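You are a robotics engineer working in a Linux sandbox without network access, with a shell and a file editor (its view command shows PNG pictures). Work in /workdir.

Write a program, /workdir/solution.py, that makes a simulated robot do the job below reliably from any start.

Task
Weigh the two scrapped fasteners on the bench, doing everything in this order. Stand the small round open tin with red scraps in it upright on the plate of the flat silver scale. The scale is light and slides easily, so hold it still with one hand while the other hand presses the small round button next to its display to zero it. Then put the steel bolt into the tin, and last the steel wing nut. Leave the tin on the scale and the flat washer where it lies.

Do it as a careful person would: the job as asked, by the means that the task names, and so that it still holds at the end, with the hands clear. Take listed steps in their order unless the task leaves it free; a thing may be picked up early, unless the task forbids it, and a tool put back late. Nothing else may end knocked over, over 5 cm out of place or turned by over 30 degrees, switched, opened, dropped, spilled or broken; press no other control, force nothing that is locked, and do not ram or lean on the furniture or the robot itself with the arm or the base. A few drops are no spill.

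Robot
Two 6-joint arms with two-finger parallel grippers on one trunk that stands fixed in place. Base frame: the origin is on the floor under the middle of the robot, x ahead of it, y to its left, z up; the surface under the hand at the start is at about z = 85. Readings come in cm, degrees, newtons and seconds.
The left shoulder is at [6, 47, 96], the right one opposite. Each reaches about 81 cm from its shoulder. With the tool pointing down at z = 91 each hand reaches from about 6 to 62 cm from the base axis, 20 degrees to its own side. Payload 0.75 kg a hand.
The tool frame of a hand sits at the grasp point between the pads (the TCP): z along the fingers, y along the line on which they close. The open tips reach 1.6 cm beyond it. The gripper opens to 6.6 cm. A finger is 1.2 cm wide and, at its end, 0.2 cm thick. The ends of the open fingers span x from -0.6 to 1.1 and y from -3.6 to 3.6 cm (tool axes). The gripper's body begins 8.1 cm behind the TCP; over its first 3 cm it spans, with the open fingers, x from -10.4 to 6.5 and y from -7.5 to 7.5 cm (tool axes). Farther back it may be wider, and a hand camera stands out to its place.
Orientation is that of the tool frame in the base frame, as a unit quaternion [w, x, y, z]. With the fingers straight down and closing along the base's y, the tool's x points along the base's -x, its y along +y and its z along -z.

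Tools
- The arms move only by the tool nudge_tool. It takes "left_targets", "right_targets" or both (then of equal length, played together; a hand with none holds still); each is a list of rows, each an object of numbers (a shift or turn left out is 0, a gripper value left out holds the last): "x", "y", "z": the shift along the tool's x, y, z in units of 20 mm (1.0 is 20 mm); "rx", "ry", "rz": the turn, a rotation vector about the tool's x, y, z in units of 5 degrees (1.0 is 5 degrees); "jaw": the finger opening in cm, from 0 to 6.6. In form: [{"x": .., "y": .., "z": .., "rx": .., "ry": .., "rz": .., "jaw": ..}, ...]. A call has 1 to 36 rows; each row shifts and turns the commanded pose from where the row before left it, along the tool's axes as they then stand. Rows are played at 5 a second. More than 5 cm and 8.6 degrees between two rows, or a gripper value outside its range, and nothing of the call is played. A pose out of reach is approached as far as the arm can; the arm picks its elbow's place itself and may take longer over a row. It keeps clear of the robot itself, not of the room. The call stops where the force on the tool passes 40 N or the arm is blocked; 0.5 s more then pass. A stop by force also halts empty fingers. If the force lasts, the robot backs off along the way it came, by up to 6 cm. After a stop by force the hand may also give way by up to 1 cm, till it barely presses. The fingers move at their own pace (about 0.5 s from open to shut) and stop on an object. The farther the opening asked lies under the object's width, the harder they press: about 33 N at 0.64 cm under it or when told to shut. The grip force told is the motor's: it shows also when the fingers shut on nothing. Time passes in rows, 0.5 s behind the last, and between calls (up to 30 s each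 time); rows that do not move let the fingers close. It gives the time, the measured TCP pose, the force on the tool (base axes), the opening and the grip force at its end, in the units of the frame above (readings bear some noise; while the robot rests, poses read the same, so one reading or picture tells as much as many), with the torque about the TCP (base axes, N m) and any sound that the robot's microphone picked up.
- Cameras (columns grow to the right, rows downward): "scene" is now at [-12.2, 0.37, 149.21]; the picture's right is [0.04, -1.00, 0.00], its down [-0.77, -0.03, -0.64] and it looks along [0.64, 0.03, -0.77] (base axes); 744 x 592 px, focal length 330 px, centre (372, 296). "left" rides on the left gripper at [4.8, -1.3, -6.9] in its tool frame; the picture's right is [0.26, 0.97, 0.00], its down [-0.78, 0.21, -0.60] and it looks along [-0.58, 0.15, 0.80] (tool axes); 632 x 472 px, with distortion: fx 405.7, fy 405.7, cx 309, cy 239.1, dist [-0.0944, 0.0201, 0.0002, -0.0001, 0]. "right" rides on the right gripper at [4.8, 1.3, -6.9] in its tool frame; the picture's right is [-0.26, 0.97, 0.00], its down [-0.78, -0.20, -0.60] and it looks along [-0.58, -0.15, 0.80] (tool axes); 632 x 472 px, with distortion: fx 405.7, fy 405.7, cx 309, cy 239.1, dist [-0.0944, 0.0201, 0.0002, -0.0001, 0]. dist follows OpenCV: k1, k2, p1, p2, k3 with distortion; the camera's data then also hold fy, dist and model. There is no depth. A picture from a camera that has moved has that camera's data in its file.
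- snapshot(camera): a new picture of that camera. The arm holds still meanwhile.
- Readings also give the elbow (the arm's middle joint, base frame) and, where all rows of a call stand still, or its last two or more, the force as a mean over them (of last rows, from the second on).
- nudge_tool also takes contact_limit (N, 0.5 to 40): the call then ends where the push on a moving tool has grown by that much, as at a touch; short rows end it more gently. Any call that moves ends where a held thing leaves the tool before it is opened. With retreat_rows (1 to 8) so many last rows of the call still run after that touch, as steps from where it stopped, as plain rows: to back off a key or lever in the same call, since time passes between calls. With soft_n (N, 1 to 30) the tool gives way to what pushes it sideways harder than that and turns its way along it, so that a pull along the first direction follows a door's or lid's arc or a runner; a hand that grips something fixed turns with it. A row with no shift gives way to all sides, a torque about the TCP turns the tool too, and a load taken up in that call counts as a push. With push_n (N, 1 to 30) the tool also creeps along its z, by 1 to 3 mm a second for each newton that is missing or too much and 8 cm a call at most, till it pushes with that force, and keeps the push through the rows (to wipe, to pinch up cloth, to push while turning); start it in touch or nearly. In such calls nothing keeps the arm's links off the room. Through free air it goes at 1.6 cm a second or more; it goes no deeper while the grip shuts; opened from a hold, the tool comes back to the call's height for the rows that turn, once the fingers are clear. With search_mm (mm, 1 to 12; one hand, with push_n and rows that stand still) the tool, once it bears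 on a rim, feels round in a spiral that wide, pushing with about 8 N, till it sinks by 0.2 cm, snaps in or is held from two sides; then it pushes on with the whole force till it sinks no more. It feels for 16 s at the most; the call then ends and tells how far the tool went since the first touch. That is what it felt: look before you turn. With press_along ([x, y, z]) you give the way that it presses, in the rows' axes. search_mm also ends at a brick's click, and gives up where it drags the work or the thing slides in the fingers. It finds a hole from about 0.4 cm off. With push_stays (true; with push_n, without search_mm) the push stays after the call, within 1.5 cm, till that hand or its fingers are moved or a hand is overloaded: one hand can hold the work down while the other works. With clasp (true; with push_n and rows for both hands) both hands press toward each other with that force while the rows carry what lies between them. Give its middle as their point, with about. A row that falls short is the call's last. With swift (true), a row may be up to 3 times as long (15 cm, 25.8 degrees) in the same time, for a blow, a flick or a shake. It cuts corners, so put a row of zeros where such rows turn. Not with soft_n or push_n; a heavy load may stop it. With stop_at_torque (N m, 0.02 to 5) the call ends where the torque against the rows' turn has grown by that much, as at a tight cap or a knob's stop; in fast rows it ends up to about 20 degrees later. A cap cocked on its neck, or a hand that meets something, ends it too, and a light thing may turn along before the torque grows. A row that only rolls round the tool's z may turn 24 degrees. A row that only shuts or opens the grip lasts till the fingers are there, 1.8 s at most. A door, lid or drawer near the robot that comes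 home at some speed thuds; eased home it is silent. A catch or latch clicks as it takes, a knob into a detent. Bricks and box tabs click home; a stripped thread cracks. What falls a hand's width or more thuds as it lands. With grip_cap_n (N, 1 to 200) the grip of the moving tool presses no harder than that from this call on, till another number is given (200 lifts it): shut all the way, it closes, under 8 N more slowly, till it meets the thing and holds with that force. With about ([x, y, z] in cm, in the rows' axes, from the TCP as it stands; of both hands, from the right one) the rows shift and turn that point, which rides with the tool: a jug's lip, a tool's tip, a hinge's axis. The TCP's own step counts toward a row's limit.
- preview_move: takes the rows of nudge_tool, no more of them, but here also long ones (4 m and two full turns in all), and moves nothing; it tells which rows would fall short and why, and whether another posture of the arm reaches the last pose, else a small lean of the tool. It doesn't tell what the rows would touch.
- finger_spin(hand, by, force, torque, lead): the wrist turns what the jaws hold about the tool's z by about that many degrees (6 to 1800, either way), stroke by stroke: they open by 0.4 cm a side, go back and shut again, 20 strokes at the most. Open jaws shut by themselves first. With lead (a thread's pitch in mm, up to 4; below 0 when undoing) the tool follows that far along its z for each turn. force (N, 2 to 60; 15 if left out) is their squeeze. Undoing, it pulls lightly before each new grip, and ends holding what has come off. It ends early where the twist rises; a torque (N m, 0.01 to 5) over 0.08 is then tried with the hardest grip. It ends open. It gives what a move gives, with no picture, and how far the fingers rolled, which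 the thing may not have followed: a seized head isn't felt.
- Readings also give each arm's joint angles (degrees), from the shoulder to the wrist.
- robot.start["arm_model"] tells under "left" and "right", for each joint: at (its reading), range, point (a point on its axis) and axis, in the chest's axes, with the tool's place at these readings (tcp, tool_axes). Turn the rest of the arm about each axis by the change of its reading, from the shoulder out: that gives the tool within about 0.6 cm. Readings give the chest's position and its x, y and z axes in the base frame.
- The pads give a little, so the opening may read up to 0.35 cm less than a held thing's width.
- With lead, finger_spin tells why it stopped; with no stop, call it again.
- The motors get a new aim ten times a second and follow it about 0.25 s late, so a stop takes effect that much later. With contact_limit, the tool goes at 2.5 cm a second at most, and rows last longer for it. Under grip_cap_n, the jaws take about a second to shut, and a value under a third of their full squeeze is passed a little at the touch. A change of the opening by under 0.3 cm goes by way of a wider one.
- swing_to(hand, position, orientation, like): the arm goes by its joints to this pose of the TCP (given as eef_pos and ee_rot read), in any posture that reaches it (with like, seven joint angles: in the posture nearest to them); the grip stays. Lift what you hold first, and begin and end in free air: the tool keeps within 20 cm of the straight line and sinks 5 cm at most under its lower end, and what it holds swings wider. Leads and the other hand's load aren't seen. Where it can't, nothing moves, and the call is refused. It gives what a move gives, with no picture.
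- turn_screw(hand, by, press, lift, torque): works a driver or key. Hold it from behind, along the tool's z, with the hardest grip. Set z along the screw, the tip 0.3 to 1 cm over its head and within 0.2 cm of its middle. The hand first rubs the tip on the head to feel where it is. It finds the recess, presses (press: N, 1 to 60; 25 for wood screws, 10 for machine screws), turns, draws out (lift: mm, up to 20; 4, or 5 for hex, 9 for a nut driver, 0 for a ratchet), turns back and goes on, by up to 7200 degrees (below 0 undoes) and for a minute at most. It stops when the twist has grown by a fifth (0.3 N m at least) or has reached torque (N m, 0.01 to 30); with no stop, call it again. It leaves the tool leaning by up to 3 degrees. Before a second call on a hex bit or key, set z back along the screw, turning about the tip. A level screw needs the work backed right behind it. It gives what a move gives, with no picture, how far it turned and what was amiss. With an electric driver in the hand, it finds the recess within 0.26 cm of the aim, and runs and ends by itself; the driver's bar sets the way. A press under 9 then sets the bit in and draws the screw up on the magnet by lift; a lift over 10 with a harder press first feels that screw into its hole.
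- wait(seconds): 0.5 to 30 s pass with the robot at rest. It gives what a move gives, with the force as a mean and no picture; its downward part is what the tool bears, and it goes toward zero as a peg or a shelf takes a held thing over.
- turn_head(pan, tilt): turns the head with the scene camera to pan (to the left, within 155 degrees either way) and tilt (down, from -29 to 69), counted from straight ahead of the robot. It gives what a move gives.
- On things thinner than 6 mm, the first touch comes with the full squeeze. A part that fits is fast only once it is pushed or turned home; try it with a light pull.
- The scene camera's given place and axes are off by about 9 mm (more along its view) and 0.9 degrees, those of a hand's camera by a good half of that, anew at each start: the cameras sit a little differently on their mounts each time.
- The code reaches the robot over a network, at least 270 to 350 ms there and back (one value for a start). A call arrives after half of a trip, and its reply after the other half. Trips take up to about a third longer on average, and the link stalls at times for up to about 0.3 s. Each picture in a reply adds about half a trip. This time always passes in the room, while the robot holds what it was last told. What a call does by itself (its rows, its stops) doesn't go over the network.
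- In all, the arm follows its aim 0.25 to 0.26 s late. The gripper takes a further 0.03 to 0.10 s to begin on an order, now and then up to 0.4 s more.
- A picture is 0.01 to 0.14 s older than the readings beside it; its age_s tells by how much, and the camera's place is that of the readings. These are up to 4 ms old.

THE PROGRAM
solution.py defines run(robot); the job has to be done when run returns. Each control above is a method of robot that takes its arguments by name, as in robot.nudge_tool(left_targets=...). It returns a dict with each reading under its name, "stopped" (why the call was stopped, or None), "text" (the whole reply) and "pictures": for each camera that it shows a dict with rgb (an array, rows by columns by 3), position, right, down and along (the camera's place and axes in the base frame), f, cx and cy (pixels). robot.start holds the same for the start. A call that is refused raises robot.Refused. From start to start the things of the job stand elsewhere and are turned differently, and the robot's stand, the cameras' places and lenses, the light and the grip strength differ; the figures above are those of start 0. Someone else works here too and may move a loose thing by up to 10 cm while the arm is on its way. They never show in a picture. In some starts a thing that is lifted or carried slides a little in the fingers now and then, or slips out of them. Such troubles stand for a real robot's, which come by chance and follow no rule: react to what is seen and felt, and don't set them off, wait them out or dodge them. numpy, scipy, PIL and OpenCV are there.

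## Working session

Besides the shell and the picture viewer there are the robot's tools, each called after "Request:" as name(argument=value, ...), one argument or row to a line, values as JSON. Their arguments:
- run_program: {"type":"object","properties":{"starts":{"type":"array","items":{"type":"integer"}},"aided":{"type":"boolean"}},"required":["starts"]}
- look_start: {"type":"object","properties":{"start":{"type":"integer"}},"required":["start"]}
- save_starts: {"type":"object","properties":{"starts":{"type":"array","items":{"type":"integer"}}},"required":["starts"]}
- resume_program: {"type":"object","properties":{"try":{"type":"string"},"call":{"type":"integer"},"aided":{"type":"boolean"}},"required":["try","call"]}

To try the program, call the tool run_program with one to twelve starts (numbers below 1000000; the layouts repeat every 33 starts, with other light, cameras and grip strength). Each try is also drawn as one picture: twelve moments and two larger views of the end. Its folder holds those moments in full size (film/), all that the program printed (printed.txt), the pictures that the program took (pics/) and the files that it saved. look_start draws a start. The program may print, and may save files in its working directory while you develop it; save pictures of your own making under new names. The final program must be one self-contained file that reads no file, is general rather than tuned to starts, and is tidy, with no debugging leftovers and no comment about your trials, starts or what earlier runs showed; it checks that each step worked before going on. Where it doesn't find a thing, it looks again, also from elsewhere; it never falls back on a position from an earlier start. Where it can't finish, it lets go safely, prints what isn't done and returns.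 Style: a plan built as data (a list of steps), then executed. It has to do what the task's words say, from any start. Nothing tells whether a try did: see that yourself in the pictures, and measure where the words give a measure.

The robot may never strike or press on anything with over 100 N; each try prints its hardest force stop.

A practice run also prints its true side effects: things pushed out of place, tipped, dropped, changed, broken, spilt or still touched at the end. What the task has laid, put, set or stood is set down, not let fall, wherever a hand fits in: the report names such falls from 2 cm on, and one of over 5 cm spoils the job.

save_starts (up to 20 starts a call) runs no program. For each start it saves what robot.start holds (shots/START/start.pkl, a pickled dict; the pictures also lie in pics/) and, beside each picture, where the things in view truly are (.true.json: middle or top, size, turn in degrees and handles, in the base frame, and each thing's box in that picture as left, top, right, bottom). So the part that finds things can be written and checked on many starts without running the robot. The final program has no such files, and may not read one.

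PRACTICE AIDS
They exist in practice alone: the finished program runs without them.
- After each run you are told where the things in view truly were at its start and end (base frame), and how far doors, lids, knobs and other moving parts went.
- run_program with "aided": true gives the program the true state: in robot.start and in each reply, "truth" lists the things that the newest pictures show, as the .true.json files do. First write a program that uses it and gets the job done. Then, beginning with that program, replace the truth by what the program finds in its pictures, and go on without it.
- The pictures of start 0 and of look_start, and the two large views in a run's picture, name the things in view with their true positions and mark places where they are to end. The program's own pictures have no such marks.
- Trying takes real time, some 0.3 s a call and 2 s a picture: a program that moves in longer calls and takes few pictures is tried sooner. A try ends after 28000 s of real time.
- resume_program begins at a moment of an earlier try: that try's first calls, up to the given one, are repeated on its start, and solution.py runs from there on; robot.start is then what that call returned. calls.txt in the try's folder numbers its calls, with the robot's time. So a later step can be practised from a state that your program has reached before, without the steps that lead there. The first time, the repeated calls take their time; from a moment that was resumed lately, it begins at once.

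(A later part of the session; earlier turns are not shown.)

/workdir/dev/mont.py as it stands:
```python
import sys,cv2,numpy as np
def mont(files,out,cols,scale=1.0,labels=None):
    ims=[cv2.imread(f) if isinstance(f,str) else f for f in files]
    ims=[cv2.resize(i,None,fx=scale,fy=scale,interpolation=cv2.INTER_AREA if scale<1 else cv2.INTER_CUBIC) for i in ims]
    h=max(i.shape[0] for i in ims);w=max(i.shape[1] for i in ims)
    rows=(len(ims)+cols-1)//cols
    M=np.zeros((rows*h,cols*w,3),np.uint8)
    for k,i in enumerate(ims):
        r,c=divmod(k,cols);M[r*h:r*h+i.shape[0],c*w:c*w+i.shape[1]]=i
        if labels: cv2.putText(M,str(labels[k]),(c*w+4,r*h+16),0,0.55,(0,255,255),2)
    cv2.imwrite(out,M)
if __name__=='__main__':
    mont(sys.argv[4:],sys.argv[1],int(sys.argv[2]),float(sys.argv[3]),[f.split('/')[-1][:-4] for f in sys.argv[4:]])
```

View /workdir/dev/a.png

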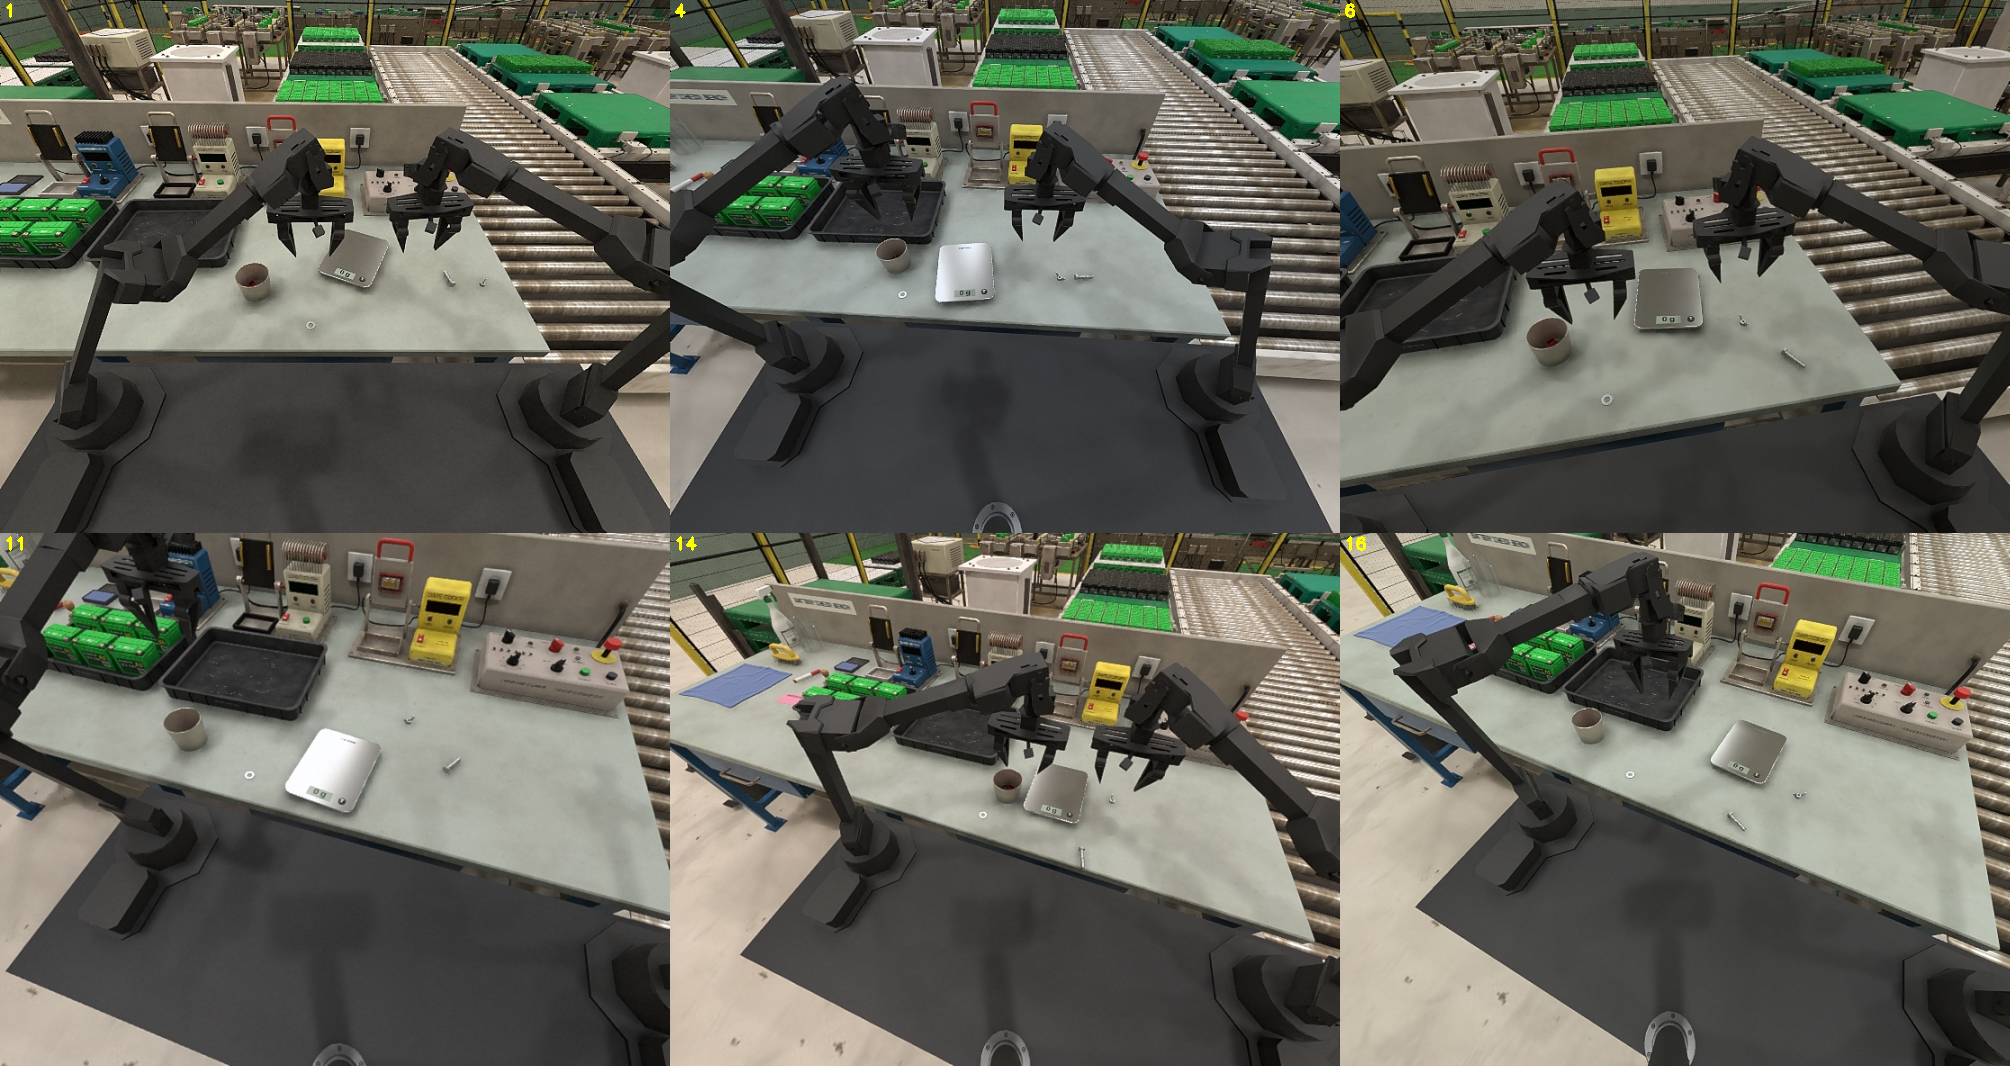

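View /workdir/dev/b.png

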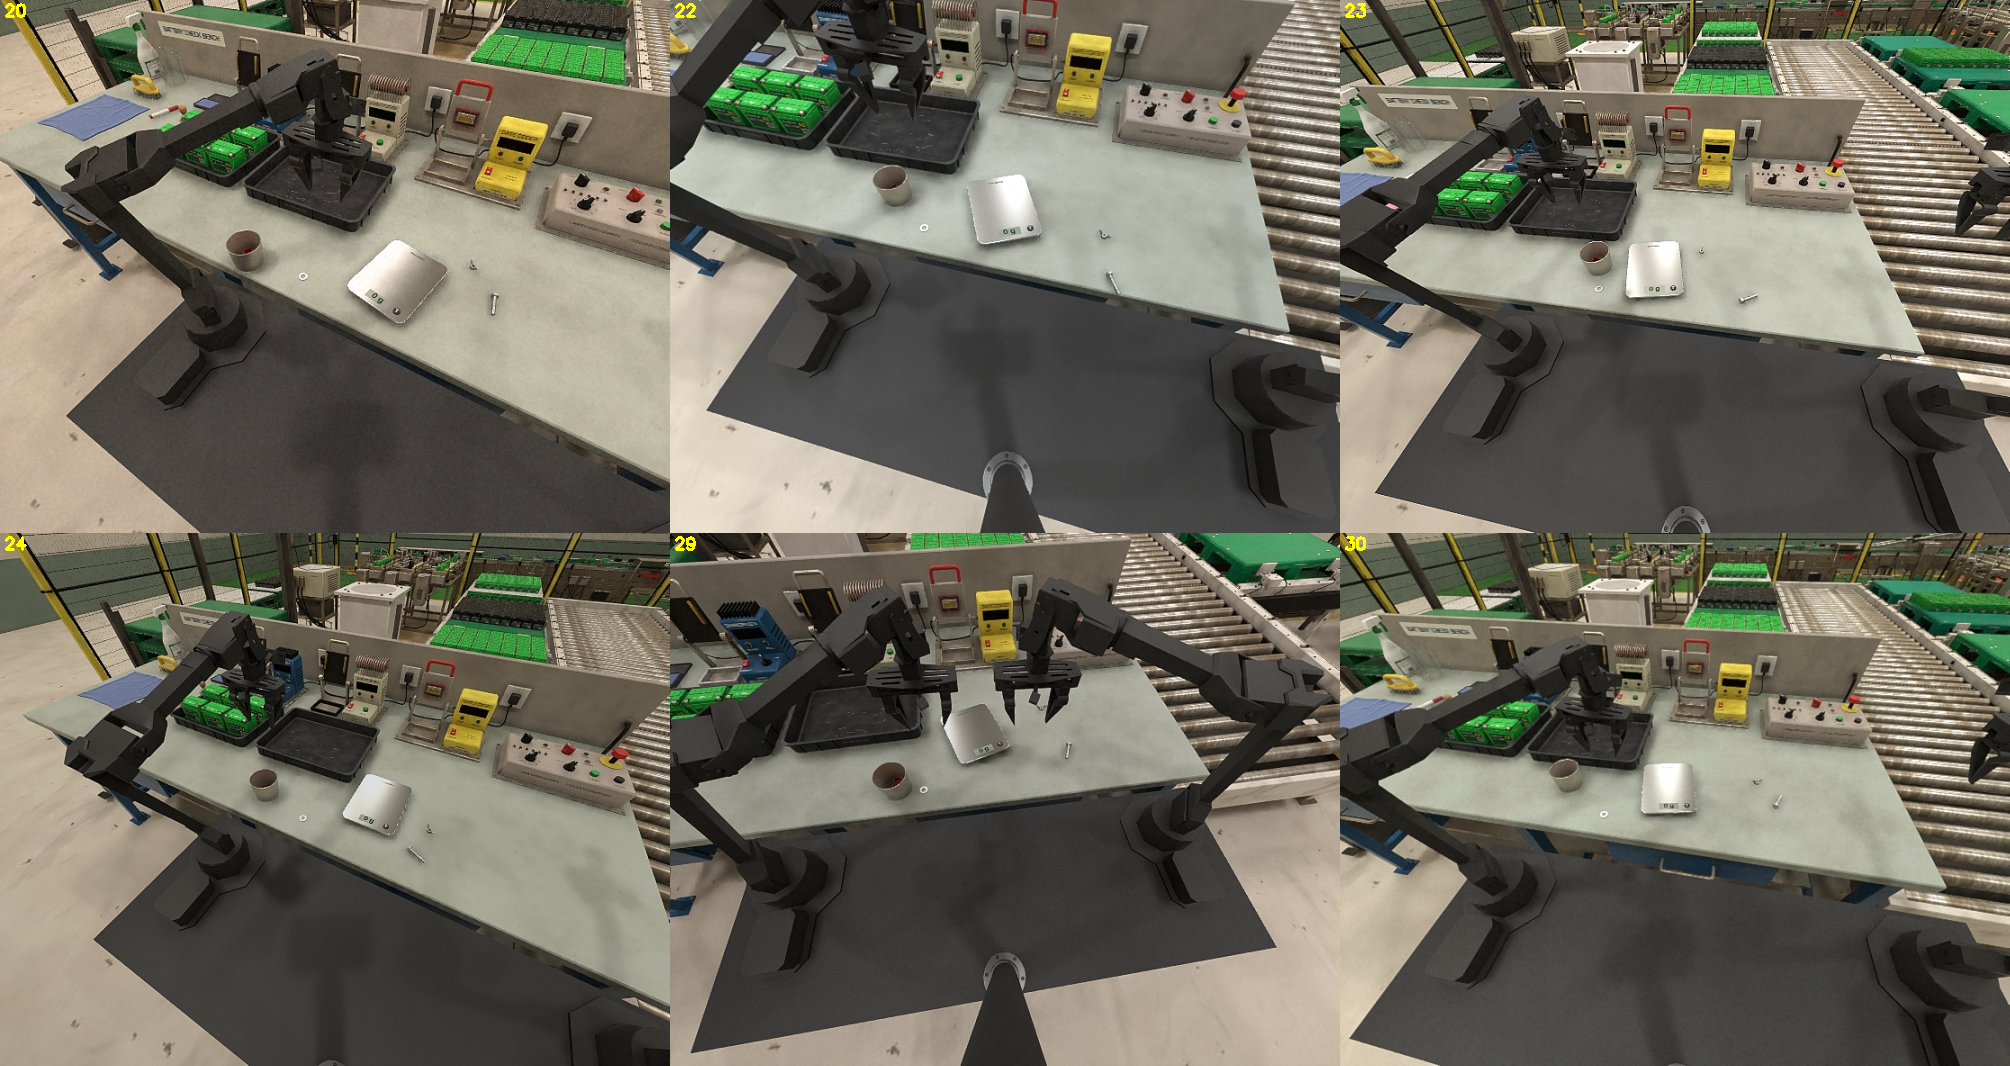

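```bash
cd /workdir; cat > dev/explib.py <<'E'
import numpy as np, pickle, time
from scipy.spatial.transform import Rotation as Rot
LOG=[]
def q2R(q): return Rot.from_quat([q[1],q[2],q[3],q[0]]).as_matrix()
DOWN=np.diag([-1.,1.,-1.])
def Rz(d): return Rot.from_euler('z',d,degrees=True).as_matrix()
def Ry(d): return Rot.from_euler('y',d,degrees=True).as_matrix()
def Rx(d): return Rot.from_euler('x',d,degrees=True).as_matrix()
class B:
    def __init__(s,robot):
        s.r=robot; s.last=robot.start; s.truth={}
        s.note('start',robot.start)
        s.cmd={h:s.pose(h) for h in('left','right')}
    def note(s,tag,rep):
        s.last=rep
        for t in rep.get('truth',[]) or []:
            s.truth[t['name']]=t
        LOG.append((tag,dict(rep)))
        return rep
    def pose(s,h): return np.array(s.last[h+'_eef_pos'],float),q2R(s.last[h+'_ee_rot'])
    def rows(s,h,p,R,step=3.0,jaw=None,n=None):
        p0,R0=s.cmd[h]
        rv=Rot.from_matrix(R0.T@R).as_rotvec(degrees=True)
        if n is None: n=int(max(1,np.ceil(np.linalg.norm(p-p0)/step),np.ceil(np.linalg.norm(rv)/8)))
        out=[];Rc=R0
        for i in range(n):
            d=Rc.T@(p-p0)/n/2
            r=dict(x=d[0],y=d[1],z=d[2],rx=rv[0]/n/5,ry=rv[1]/n/5,rz=rv[2]/n/5)
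            r={k:float(v) for k,v in r.items()}
            if jaw is not None:r['jaw']=jaw
            out.append(r);Rc=Rc@Rot.from_rotvec(rv/n,degrees=True).as_matrix()
        return out
    def go(s,h,p,R,jaw=None,step=3.0,tag='',**kw):
        p=np.array(p,float)
        rows=s.rows(h,p,R,step,jaw)
        rep=s.note('go '+tag,s.r.nudge_tool(**{h+'_targets':rows},**kw))
        s.cmd[h]=(p,R)
        s.show(h,tag)
        return rep
    def show(s,h,tag=''):
        p,R=s.cmd[h];q,Q=s.pose(h);rep=s.last
        print(f"{tag:10s} t={rep['time_s']:.1f} {h} cmd",p.round(2),'err',(q-p).round(2),'rot',Rot.from_matrix(Q@R.T).as_rotvec(degrees=True).round(1),'F',rep[h+'_contact_force'],'gap',rep[h+'_finger_gap'],rep[h+'_grasp_force'],rep['stopped'],list(rep.get('pictures',{}) or {}))
    def snap(s,c,tag=''):
        return s.note('snap '+tag,s.r.snapshot(camera=c))['pictures'][c]
    def save(s):
        pickle.dump(LOG,open('log.pkl','wb'))
E
cat dev/explib.py > solution.py; cat >> solution.py <<'E'
def run(robot):
    b=B(robot)
    try:
        T=b.truth
        print([m for m in dir(robot) if not m.startswith('_')])
        for i in range(2):
            r=b.go('left',*b.cmd['left'],tag='zero')
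        print(r['text']); print(r.keys())
        b.go('left',[25,42,115],DOWN,tag='park')
        b.go('right',[25,-42,115],DOWN,tag='park')
        r=b.note('head',robot.turn_head(pan=0,tilt=52)); print(r['text'],list(r.get('pictures',{})))
        b.snap('scene')
        bolt=np.array(T['bolt']['centre']);nut=np.array(T['wing nut']['centre']);btn=np.array(T['check scale tare button']['centre']);tin=np.array(T['scrap tin']['centre'])
        pan=np.array(T['check scale pan']['top'])
        for name,c in(('bolt',bolt),('nut',nut),('btn',btn)):
            for z in(102,95,91):
                b.go('right',[c[0],c[1],z],DOWN,tag=name);b.snap('right',name)
            b.go('right',[c[0],c[1],102],DOWN,tag=name,jaw=6.6)
        b.go('right',[btn[0],btn[1],102],DOWN,jaw=0,tag='shut');b.snap('right','shut')
        b.go('right',[btn[0],btn[1],102],DOWN,jaw=3,tag='3');b.snap('right','3')
        b.go('right',[25,-42,115],DOWN,tag='park')
        for z in(110,102,97):
            b.go('left',[tin[0],tin[1],z],DOWN,tag='tin');b.snap('left','tin')
        b.go('left',[tin[0],tin[1],105],DOWN,tag='tin')
        b.go('left',[pan[0],pan[1],105],DOWN,tag='pan');b.snap('left','pan')
        b.go('left',[pan[0]-6,pan[1],105],DOWN,tag='pan');b.snap('left','pan')
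    finally:
        b.save()
E
```

```text
(no output)
```

Request:
run_program(
  starts=[3],
  aided=true,
)

```text
start 3: the program ran to its end; ended at 56 s after 43 calls; force stops 0; side effects: none; picture: runs/003_start3/film.png
truly, at the start (base frame, cm): scrap tin middle [37.6, 21.0, 88.5], turned 90.0 degrees; check scale pan top [45.4, -2.0, 86.8], turned -96.0 degrees; check scale middle [43.6, -1.8, 85.9], turned -96.0 degrees; check scale tare button middle [34.5, -6.4, 86.9], slid to -0.0 (shut 0.0, open 0.2); bolt middle [30.0, -32.3, 85.9], turned -146.0 degrees; wing nut middle [43.6, -17.8, 86.0], turned -60.0 degrees; washer middle [32.0, 14.6, 85.1], turned -90.0 degrees; used post cap middle [35.6, 21.6, 86.0], turned 90.0 degrees; used post cap middle [37.6, 21.0, 86.0], turned 90.0 degrees; used post cap middle [39.6, 20.4, 86.0], turned 90.0 degrees; right bench drawer middle [42.9, 10.0, 71.9], slid to 0.0 (shut 0.0, open 38.0)
truly, at the end (base frame, cm): scrap tin middle [37.6, 21.0, 88.5], turned 90.0 degrees; check scale pan top [45.4, -2.0, 86.8], turned -96.0 degrees; check scale middle [43.6, -1.8, 85.9], turned -96.0 degrees; check scale tare button middle [34.5, -6.4, 86.9], slid to -0.0 (shut 0.0, open 0.2); bolt middle [30.0, -32.3, 85.9], turned -146.0 degrees; wing nut middle [43.6, -17.8, 86.0], turned -60.0 degrees; washer middle [32.0, 14.6, 85.1], turned -90.0 degrees; used post cap middle [39.6, 20.4, 86.0], turned 90.0 degrees; used post cap middle [37.6, 21.0, 86.0], turned 90.0 degrees; used post cap middle [35.6, 21.6, 86.0], turned 90.0 degrees; right bench drawer middle [42.9, 10.0, 71.9], slid to 0.0 (shut 0.0, open 38.0)
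truly, parts that move: check scale tare button slides from 0 (shut) to 2 (open) mm: -0 at the start, -0 to -0 on the way, -0 at the end; right bench drawer slides from 0 (shut) to 380 (open) mm: 0 at the start, 0 to 0 on the way, 0 at the end; lane dial turns from -135 (shut) to 135 (open) degrees: -135 at the start, -135 to -135 on the way, -135 at the end; direction dial turns from -40 (shut) to 40 (open) degrees: 40 at the start, 40 to 40 on the way, 40 at the end
t       t=16.4 right cmd [ 30.  -32.3  91. ] err [0.06 0.04 0.44] rot [ 0.7 -0.6 -0.1] F [2.3, 2.2, 6.9] gap 6.59 0.0 None []
bolt       t=18.7 right cmd [ 30.  -32.3 102. ] err [-0.12 -0.28 -0.72] rot [-0.1  0.9  0. ] F [-1.5, 1.5, -8.3] gap 6.59 0.1 None []
nut        t=21.0 right cmd [ 43.6 -17.8 102. ] err [-0.27 -0.11 -0.05] rot [0.3 0.2 0. ] F [-14.8, -13.3, -8.0] gap 6.59 0.1 None []
nut        t=23.1 right cmd [ 43.6 -17.8  95. ] err [-0.07  0.14  0.76] rot [ 0.7 -0.2  0. ] F [3.3, 1.1, 7.0] gap 6.59 0.1 None []
nut        t=25.0 right cmd [ 43.6 -17.8  91. ] err [0.04 0.21 0.75] rot [ 0.6 -0.2 -0.1] F [3.0, 2.4, 6.2] gap 6.59 0.0 None []
nut        t=27.1 right cmd [ 43.6 -17.8 102. ] err [-0.02  0.32 -1.67] rot [-0.9  1.8  0.1] F [-2.0, -0.6, -9.3] gap 6.59 0.0 None []
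btn        t=29.0 right cmd [ 34.5  -6.4 102. ] err [-0.01 -0.11  0.08] rot [0.2 0.  0. ] F [-13.7, -19.8, -8.8] gap 6.59 0.0 None []
btn        t=31.0 right cmd [34.5 -6.4 95. ] err [ 0.06 -0.05  0.76] rot [ 0.5 -0.2 -0.2] F [3.0, 4.3, 6.5] gap 6.59 0.0 None []
btn        t=32.9 right cmd [34.5 -6.4 91. ] err [0.15 0.07 0.66] rot [ 0.5 -0.2 -0.2] F [2.9, 3.7, 6.6] gap 6.59 0.1 None []
btn        t=35.1 right cmd [ 34.5  -6.4 102. ] err [-0.02  0.03 -1.42] rot [-1.4  1.1  0.1] F [-2.2, -1.5, -7.9] gap 6.59 0.0 None []
shut       t=36.6 right cmd [ 34.5  -6.4 102. ] err [ 0.    0.03 -1.25] rot [-1.3  1.1  0.1] F [0.9, 0.3, -6.9] gap 0.0 19.9 None []
3          t=38.4 right cmd [ 34.5  -6.4 102. ] err [ 0.    0.03 -1.17] rot [-1.1  1.1  0.1] F [4.1, 6.3, -2.3] gap 2.99 0.1 None []
park       t=42.6 right cmd [ 25. -42. 115.] err [-0.15  0.21 -0.45] rot [ 0.5  0.9 -0.1] F [0.1, 0.8, -7.7] gap 2.99 0.1 None []
tin        t=45.2 left cmd [ 37.6  21.  110. ] err [-0.15  0.22  0.23] rot [-0.6  0.   0. ] F [-12.2, 10.4, -11.1] gap 6.59 0.1 None []
tin        t=47.3 left cmd [ 37.6  21.  102. ] err [ 0.25 -0.14  0.55] rot [-0.5  0.1  0.1] F [6.4, -6.0, 5.8] gap 6.59 0.0 None []
tin        t=49.0 left cmd [37.6 21.  97. ] err [0.08 0.02 0.93] rot [-0.9 -0.5  0.2] F [1.8, -1.8, 6.0] gap 6.59 0.0 None []
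tin        t=51.0 left cmd [ 37.6  21.  105. ] err [-0.06  0.07 -1.1 ] rot [0.5 1.3 0.1] F [-0.2, 1.6, -8.1] gap 6.59 0.1 None []
pan        t=53.2 left cmd [ 45.4  -2.  105. ] err [-3.31 10.05  0.31] rot [-0.5 -0.1  0. ] F [-10.4, 10.3, -3.9] gap 6.59 0.0 None []
pan        t=55.4 left cmd [ 39.4  -2.  105. ] err [-2.96  9.79 -1.28] rot [0.9 0.9 0. ] F [16.7, -20.4, 9.0] gap 6.59 0.0 None []
```

```bash
cd /workdir; ls runs/003_start3 runs/003_start3/pics | head -70; head -c 5000 runs/003_start3/printed.txt; cat runs/003_start3/calls.txt | head -8
```

```text
runs/003_start3:
calls.txt
film
film.png
log.pkl
pics
printed.txt
solution.py

runs/003_start3/pics:
000_left.json
000_left.png
000_right.json
000_right.png
000_scene.json
000_scene.png
007_scene.json
007_scene.png
009_right.json
009_right.png
011_right.json
011_right.png
014_right.json
014_right.png
017_right.json
017_right.png
020_right.json
020_right.png
022_right.json
022_right.png
026_right.json
026_right.png
028_right.json
028_right.png
031_right.json
031_right.png
034_right.json
034_right.png
037_right.json
037_right.png
041_left.json
041_left.png
043_left.json
043_left.png
045_left.json
045_left.png
049_left.json
049_left.png
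051_left.json
051_left.png
['Refused', 'start']
zero       t=0.9 left cmd [ 28.06   7.55 112.7 ] err [-0.01  0.02  0.01] rot [0.1 0.1 0. ] F [-5.0, 9.2, -7.7] gap 6.59 0.1 None []
zero       t=2.1 left cmd [ 28.06   7.55 112.7 ] err [-0.01  0.02  0.02] rot [0.  0.1 0. ] F [-5.8, 8.2, -8.2] gap 6.59 0.1 None []
time_s: 2.1
left_eef_pos: [28.05, 7.57, 112.72]
left_ee_rot: [-0.004, 0.001, 1.0, 0.006]
left_contact_force: [-5.8, 8.2, -8.2]
left_mean force: [-4.92, 8.7, -7.57]
left_moment: [-0.29, -0.16, -0.03]
left_finger_gap: 6.59
left_grasp_force: 0.1
left_joint angles: [60.8, 24.7, 0.0, 41.8, 0.0, 114.4, 60.7]
left_elbow: [14.79, 31.31, 120.8]
right_eef_pos: [26.68, -11.57, 110.6]
right_ee_rot: [-0.002, -0.001, 1.0, -0.005]
right_contact_force: [-1.0, -1.4, -1.7]
right_mean force: [-0.95, -1.25, -1.94]
right_moment: [0.15, -0.11, 0.0]
right_finger_gap: 6.59
right_grasp_force: 0.0
right_joint angles: [59.8, 11.8, 0.0, 65.8, -0.1, 103.0, 59.7]
right_elbow: [12.02, -36.7, 124.22]
left joints allow a turn about the tool's z of: [230.0, -110.0]
chest position: [-0.0, 0.0, 96.01]
chest axes: [[1.0, 0.0, 0.0], [0.0, 1.0, 0.0], [0.0, 0.0, 1.0]]
head pan, tilt: [1.9, 48.9]
dict_keys(['stopped', 'text', 'time_s', 'left_eef_pos', 'left_ee_rot', 'left_contact_force', 'left_mean force', 'left_moment', 'left_finger_gap', 'left_grasp_force', 'left_joint angles', 'left_elbow', 'right_eef_pos', 'right_ee_rot', 'right_contact_force', 'right_mean force', 'right_moment', 'right_finger_gap', 'right_grasp_force', 'right_joint angles', 'right_elbow', "left joints allow a turn about the tool's z of", 'chest position', 'chest axes', 'head pan, tilt', 'truth', 'pictures'])
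park       t=5.3 left cmd [ 25.  42. 115.] err [0.07 0.02 0.05] rot [-0.5  0.1  0. ] F [8.9, -2.3, 7.9] gap 6.59 0.2 None []
park       t=8.4 right cmd [ 25. -42. 115.] err [ 0.29 -0.27  0.31] rot [ 0.3  0.3 -0.1] F [8.2, 3.3, 6.8] gap 6.59 0.0 None []
time_s: 9.8
left_eef_pos: [24.94, 42.16, 115.07]
left_ee_rot: [-0.002, -0.002, 1.0, -0.006]
left_contact_force: [8.2, -4.5, 9.4]
left_moment: [0.12, 0.16, 0.09]
left_finger_gap: 6.59
left_grasp_force: 0.1
left_joint angles: [13.6, -28.0, 0.0, 99.1, 0.8, 109.0, 14.0]
left_elbow: [-2.6, 49.11, 125.3]
right_eef_pos: [25.25, -42.43, 115.34]
right_ee_rot: [-0.002, 0.001, 1.0, 0.004]
right_contact_force: [8.3, 1.7, 7.8]
right_moment: [-0.14, 0.09, -0.04]
right_finger_gap: 6.59
right_grasp_force: 0.1
right_joint angles: [12.8, -27.4, 0.0, 98.0, 0.6, 109.5, 13.1]
right_elbow: [-2.28, -48.89, 125.4]
chest position: [-0.0, 0.0, 96.01]
chest axes: [[1.0, 0.0, 0.0], [0.0, 1.0, 0.0], [0.0, 0.0, 1.0]]
head pan, tilt: [0.0, 51.8] []
bolt       t=12.4 right cmd [ 30.  -32.3 102. ] err [-0.03 -0.27  0.64] rot [ 0.8 -0.6 -0.1] F [1.9, -0.5, 8.0] gap 6.59 0.0 None []
bolt       t=14.4 right cmd [ 30.  -32.3  95. ] err [-0.08  0.    0.53] rot [ 0.8 -0.6 -0.1] F [3.1, 0.0, 6.7] gap 6.59 0.0 None []
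bolt       t=16.4 right cmd [ 30.  -32.3  91. ] err [0.06 0.04 0.44] rot [ 0.7 -0.6 -0.1] F [2.3, 2.2, 6.9] gap 6.59 0.0 None []
bolt       t=18.7 right cmd [ 30.  -32.3 102. ] err [-0.12 -0.28 -0.72] rot [-0.1  0.9  0. ] F [-1.5, 1.5, -8.3] gap 6.59 0.1 None []
nut        t=21.0 right cmd [ 43.6 -17.8 102. ] err [-0.27 -0.11 -0.05] rot [0.3 0.2 0. ] F [-14.8, -13.3, -8.0] gap 6.59 0.1 None []
nut        t=23.1 right cmd [ 43.6 -17.8  95. ] err [-0.07  0.14  0.76] rot [ 0.7 -0.2  0. ] F [3.3, 1.1, 7.0] gap 6.59 0.1 None []
nut        t=25.0 right cmd [ 43.6 -17.8  91. ] err [0.04 0.21 0.75] rot [ 0.6 -0.2 -0.1] F [3.0, 2.4, 6.2] gap 6.59 0.0 None []
nut        t=27.1 right cmd [ 43.6 -17.8 102. ] err [-0.02  0.32 -1.67] rot [-0.9  1.8  0.1] F [-2.0, -0.6, -9.3] gap 6.59 0.0 None []
btn        t=29.0 right cmd [ 34.5  -6.4 102. ] err [-0.01 -0.11  0.08] rot [0.2 0.  0. ] F [-13.7, -19.8, -8.8] gap 6.59 0.0 None []
btn        t=31.0 right cmd [34.5 -6.4 95. ] err [ 0.06 -0.05  0.76] rot [ 0.5 -0.2 -0.2] F [3.0, 4.3, 6.5] gap 6.59 0.0 None []
btn        t=32.9 right cmd [34.5 -6.4 91. ] err [0.15 0.07 0.66] rot [ 0.5 -0.2 -0.2] F [2.9, 3.7, 6.6] gap 6.59 0.1 None []
btn        t=35.1 right cmd [ 34.5  -6.4 102. ] err [-0.02  0.03 -1.42] rot [-1.4  1.1  0.1] F [-2.2, -1.5, -7.9] gap 6.59 0.0 None []
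shut       t=36.6 right cmd [ 34.5  -6.4 102. ] err [ 0.    0.03 -1.25] rot [-1.3  1.1  0.1] F [0.9, 0.3, -6.9] gap 0.0 19.9 None []
3          t=38.4 right cmd [ 34.5  -6.4 102. ] err [ 0.    0.03 -1.17] rot [-1.1  1.1  0.1] F [4.1, 6.3, -2.3] gap 2.99 0.1 None []
park       t=42.6 right cmd [ 25. -42. 115.] err [-0.15  0.21 -0.45] rot [ 0.5  0.9 -0.1] F [0.1, 0.8, -7.7] gap 2.99 0.1 None []
tin        t=45.2 left cmd [ 37.6  21.  110. ] err [-0.15  0.22  0.23] rot [-0.6  0.   0. ] F [-12.2, 10.4, -11.1] gap 6.59 0.1 None []
tin        t=47.3 left cmd [ 37.6  21.  102. ] err [ 0.25 -0.14  0.55] rot [-0.5  0.1  0.1] F [6.4, -6.0, 5.8] gap 6.59 0.0 None []
tin        t=49.0 left cmd [37.6 21.  97. ] err [0.08 0.02 0.93] rot [-0.9 -0.5  0.2] F [1.8, -1.8, 6.0] gap 6.59 0.0 None []
1 0.9 s nudge_tool
2 2.1 s nudge_tool
3 5.3 s nudge_tool
4 8.4 s nudge_tool
5 9.8 s turn_head
6 10.1 s snapshot
7 12.4 s nudge_tool
8 12.7 s snapshot
```

```bash
cd /workdir; python3 -c "
import pickle
L=pickle.load(open('runs/003_start3/log.pkl','rb'))
for tag,r in L[-4:-3]: print(tag);print(r['text']);print(r.keys())
print(L[-3][1]['text']); print(L[-3][1].keys()); print(L[-3][1]['truth'][:2])
"; cd runs/003_start3/pics; python3 /workdir/dev/mont.py /workdir/dev/a.png 3 1 009_right.png 014_right.png 017_right.png 022_right.png 026_right.png 031_right.png
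```

```text
go pan
time_s: 53.2
left_eef_pos: [42.09, 8.05, 105.31]
left_ee_rot: [0.001, 0.0, 1.0, -0.004]
left_contact_force: [-10.4, 10.3, -3.9]
left_moment: [-0.32, -0.2, -0.07]
left_finger_gap: 6.59
left_grasp_force: 0.0
left_joint angles: [47.1, 47.5, 0.0, 15.9, 0.3, 116.2, 47.2]
left_elbow: [23.8, 27.9, 111.9]
left hand out of reach, approached as far as the arm can: row 6 (row 6: the arm is stretched; short by 2.2 cm and 0.0 degrees)
right_eef_pos: [24.81, -41.88, 114.79]
right_ee_rot: [-0.005, 0.003, 1.0, 0.005]
right_contact_force: [2.6, 0.7, -2.0]
right_moment: [-0.02, -0.2, -0.08]
right_finger_gap: 2.99
right_grasp_force: 0.0
right_joint angles: [14.4, -28.0, 0.0, 99.5, 0.8, 108.9, 14.9]
right_elbow: [-2.51, -49.17, 125.29]
left joints allow a turn about the tool's z of: [220.0, -120.0]
chest position: [-0.0, 0.0, 96.01]
chest axes: [[1.0, 0.0, 0.0], [0.0, 1.0, 0.0], [0.0, 0.0, 1.0]]
head pan, tilt: [0.0, 51.9]
dict_keys(['stopped', 'text', 'time_s', 'left_eef_pos', 'left_ee_rot', 'left_contact_force', 'left_moment', 'left_finger_gap', 'left_grasp_force', 'left_joint angles', 'left_elbow', 'left hand out of reach, approached as far as the arm can', 'right_eef_pos', 'right_ee_rot', 'right_contact_force', 'right_moment', 'right_finger_gap', 'right_grasp_force', 'right_joint angles', 'right_elbow', "left joints allow a turn about the tool's z of", 'chest position', 'chest axes', 'head pan, tilt', 'truth', 'pictures'])
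taken
dict_keys(['stopped', 'text', 'taken', 'truth', 'pictures'])
[{'name': 'scrap tin', 'centre': [37.6, 21.0, 88.5], 'size': [9.0, 8.8, 7.0], 'yaw': 90.0, 'tilt': 0, 'foot_top_z': [85.0, 92.0]}, {'name': 'check scale pan', 'top': [45.4, -2.0, 86.8], 'size': [14.6, 14.0], 'yaw': -96.0}]
```

View /workdir/dev/a.png

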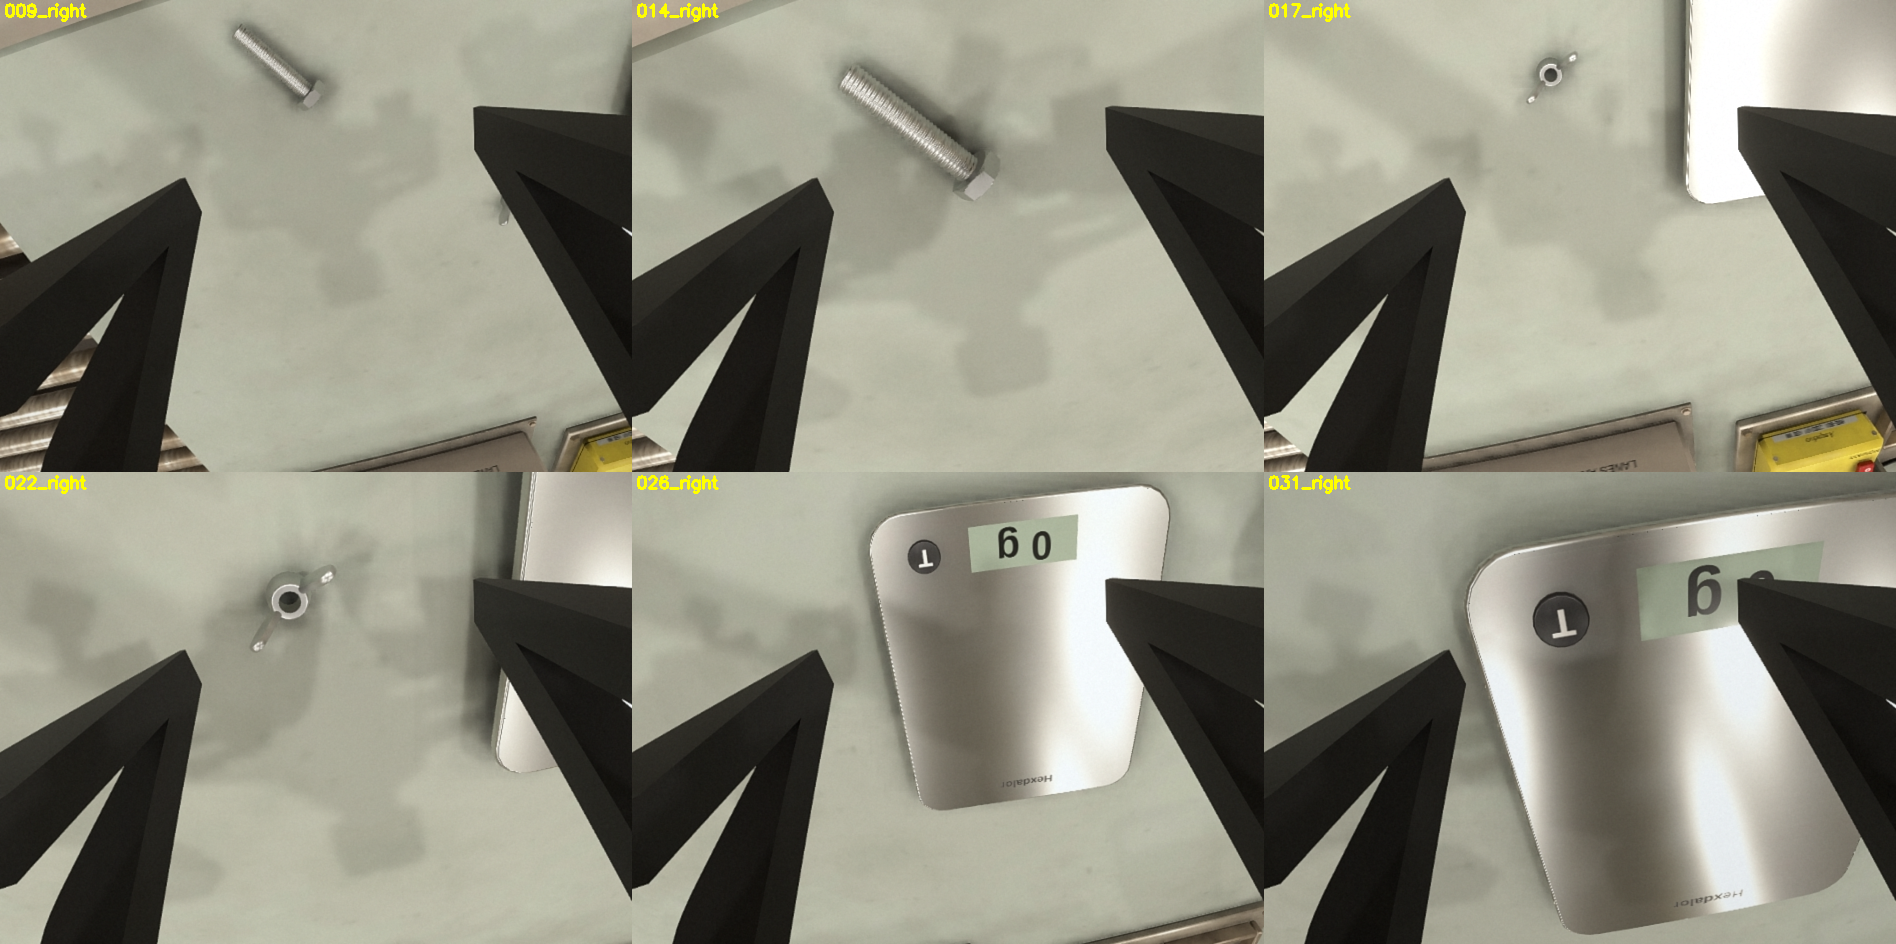

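```bash
cd /workdir; cat > dev/lay.py <<'E'
import json,pickle,numpy as np
def truth(i):
    T={}
    for c in ['scene','left','right']:
        for t in json.load(open(f'/workdir/shots/{i}/pics/000_{c}.true.json'))['things']:
            T.setdefault(t['name'],t)
    return T
if __name__=='__main__':
  S={'L':np.array([6,47.]),'R':np.array([6,-47.])}
  print('    tin L/R   pan L/R   hold L/R  btn L/R  bolt L/R  nut L/R ; nut-scale gap, tin-scale gap')
  for i in range(33):
    T=truth(i);sc=T['check scale'];c=np.array(sc['centre'][:2]);a=np.radians(sc['yaw']+90)
    f=np.array([np.cos(a),np.sin(a)]);l=np.array([-f[1],f[0]])
    P=[T['scrap tin']['centre'][:2],c+1.8*f,c-8.6*f+6*l,c-8.6*f-5.5*l,T['bolt']['centre'][:2],T.get('wing nut',{'centre':[np.nan]*2})['centre'][:2]]
    def gap(p):
        d=np.array(p)-c; return np.hypot(max(abs(d@f)-11,0),max(abs(d@l)-8.5,0))
    print(f'{i:2d} ',' '.join('%4.0f/%-4.0f'%tuple(np.linalg.norm(np.array(p)-S[h]) for h in 'LR') for p in P),'%.1f %.1f %.1f'%(gap(P[5]),gap(P[4]),gap(P[0])-4.5), 'n-b %.1f'%np.linalg.norm(np.array(P[4])-P[5]),'tin-washer %.1f'%np.linalg.norm(np.array(P[0])-T['washer']['centre'][:2]))
E
python3 dev/lay.py;  cd runs/003_start3/pics; python3 /workdir/dev/mont.py /workdir/dev/a.png 3 1 034_right.png 037_right.png 041_left.png 043_left.png 045_left.png 049_left.png
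```

```text
    tin L/R   pan L/R   hold L/R  btn L/R  bolt L/R  nut L/R ; nut-scale gap, tin-scale gap
 0    27/82     58/48     49/50     60/39     77/28     87/45   17.4 13.0 24.6 n-b 21.7 tin-washer 18.0
 1    41/76     72/61     60/63     66/52     90/39     98/35   29.6 20.1 13.2 n-b 9.7 tin-washer 19.8
 2    28/79     60/55     50/54     61/44     83/33     75/37   10.2 18.5 19.6 n-b 8.3 tin-washer 16.4
 3    41/75     63/60     51/60     60/50     83/28     75/48   7.4 23.3 9.0 n-b 19.9 tin-washer 8.5
 4    34/89     46/69     35/69     45/59     75/39     68/44   20.1 27.5 8.5 n-b 7.4 tin-washer 12.4
 5    28/94     58/67     50/61     61/56     72/34     74/45   11.0 18.3 25.3 n-b 12.3 tin-washer 15.9
 6    45/75     75/62     63/60     71/51     84/27     81/41   9.9 21.3 14.3 n-b 14.4 tin-washer 18.6
 7    30/86     62/68     50/71     56/60     72/39     82/44   21.9 19.7 15.5 n-b 12.1 tin-washer 12.5
 8    28/81     52/57     47/52     59/45     81/29     81/51   20.6 19.8 13.7 n-b 22.0 tin-washer 13.4
 9    36/77     62/55     50/56     60/45     92/38     81/48   9.3 24.8 14.5 n-b 16.0 tin-washer 14.9
10    35/72     61/52     53/49     64/40     86/30     79/50   8.9 19.5 14.4 n-b 21.6 tin-washer 9.5
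11    29/107    42/71     30/74     39/63     68/53     66/71   12.6 17.5 25.5 n-b 17.7 tin-washer 20.5
12    31/94     60/77     48/76     56/66     60/43     50/62   5.7 21.0 17.1 n-b 19.6 tin-washer 11.6
13    24/87     55/59     46/58     57/48     66/35     82/51   17.5 9.7 23.0 n-b 28.3 tin-washer 16.5
14    42/73     57/65     46/64     56/54     56/44     71/52   8.6 9.7 1.8 n-b 23.4 tin-washer 11.1
15    46/79     67/66     57/61     67/54     84/33     85/65   8.1 21.1 11.3 n-b 31.9 tin-washer 8.6
16    31/106    61/71     49/71     56/61     48/54     66/51   9.4 13.4 33.4 n-b 19.7 tin-washer 21.0
17    30/73     68/69     56/68     64/58     85/25     72/43   12.4 32.2 19.4 n-b 19.9 tin-washer 11.8
18    29/83     60/50     51/49     63/39     82/34     87/38   17.9 15.0 25.1 n-b 6.6 tin-washer 15.2
19    36/66     68/63     59/57     70/51     92/42     82/34   15.1 20.0 14.9 n-b 12.3 tin-washer 8.2
20    20/102    46/70     34/74     41/63     65/53     65/65   6.6 12.8 22.8 n-b 11.9 tin-washer 16.1
21    36/79     49/63     38/66     47/54     70/40     80/54   19.3 17.8 4.3 n-b 18.5 tin-washer 8.7
22    30/97     45/72     37/68     48/60     64/36     66/46   15.8 20.6 15.2 n-b 13.8 tin-washer 14.5
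23    32/88     43/72     33/72     43/62     63/43    nan/nan  nan 18.4 4.8 n-b nan tin-washer 9.1
24    25/101    50/74     38/74     47/64     53/52     60/56   9.0 7.9 22.5 n-b 10.1 tin-washer 17.0
25    29/86     63/75     53/69     64/63     60/43     68/52   7.9 20.6 20.2 n-b 15.1 tin-washer 13.6
26    36/75     62/66     51/62     62/54     84/32     70/52   4.4 23.7 10.0 n-b 22.1 tin-washer 11.3
27    38/70     70/59     61/54     72/47     70/32     92/54   14.4 15.9 17.2 n-b 34.2 tin-washer 11.8
28    27/85     58/64     46/67     53/56     81/37     82/60   11.3 23.2 15.5 n-b 22.9 tin-washer 11.2
29    32/75     62/64     53/59     64/52     80/34     86/54   17.5 17.6 14.8 n-b 20.6 tin-washer 7.6
30    37/102    52/75     41/72     51/63     78/48     77/58   21.1 25.7 20.1 n-b 9.9 tin-washer 19.1
31    35/75     69/61     60/55     71/49     91/23     94/45   20.5 27.0 20.2 n-b 21.4 tin-washer 19.4
32    32/74     65/49     61/41     72/37     85/29     94/41   19.4 10.4 20.4 n-b 13.9 tin-washer 15.7
```

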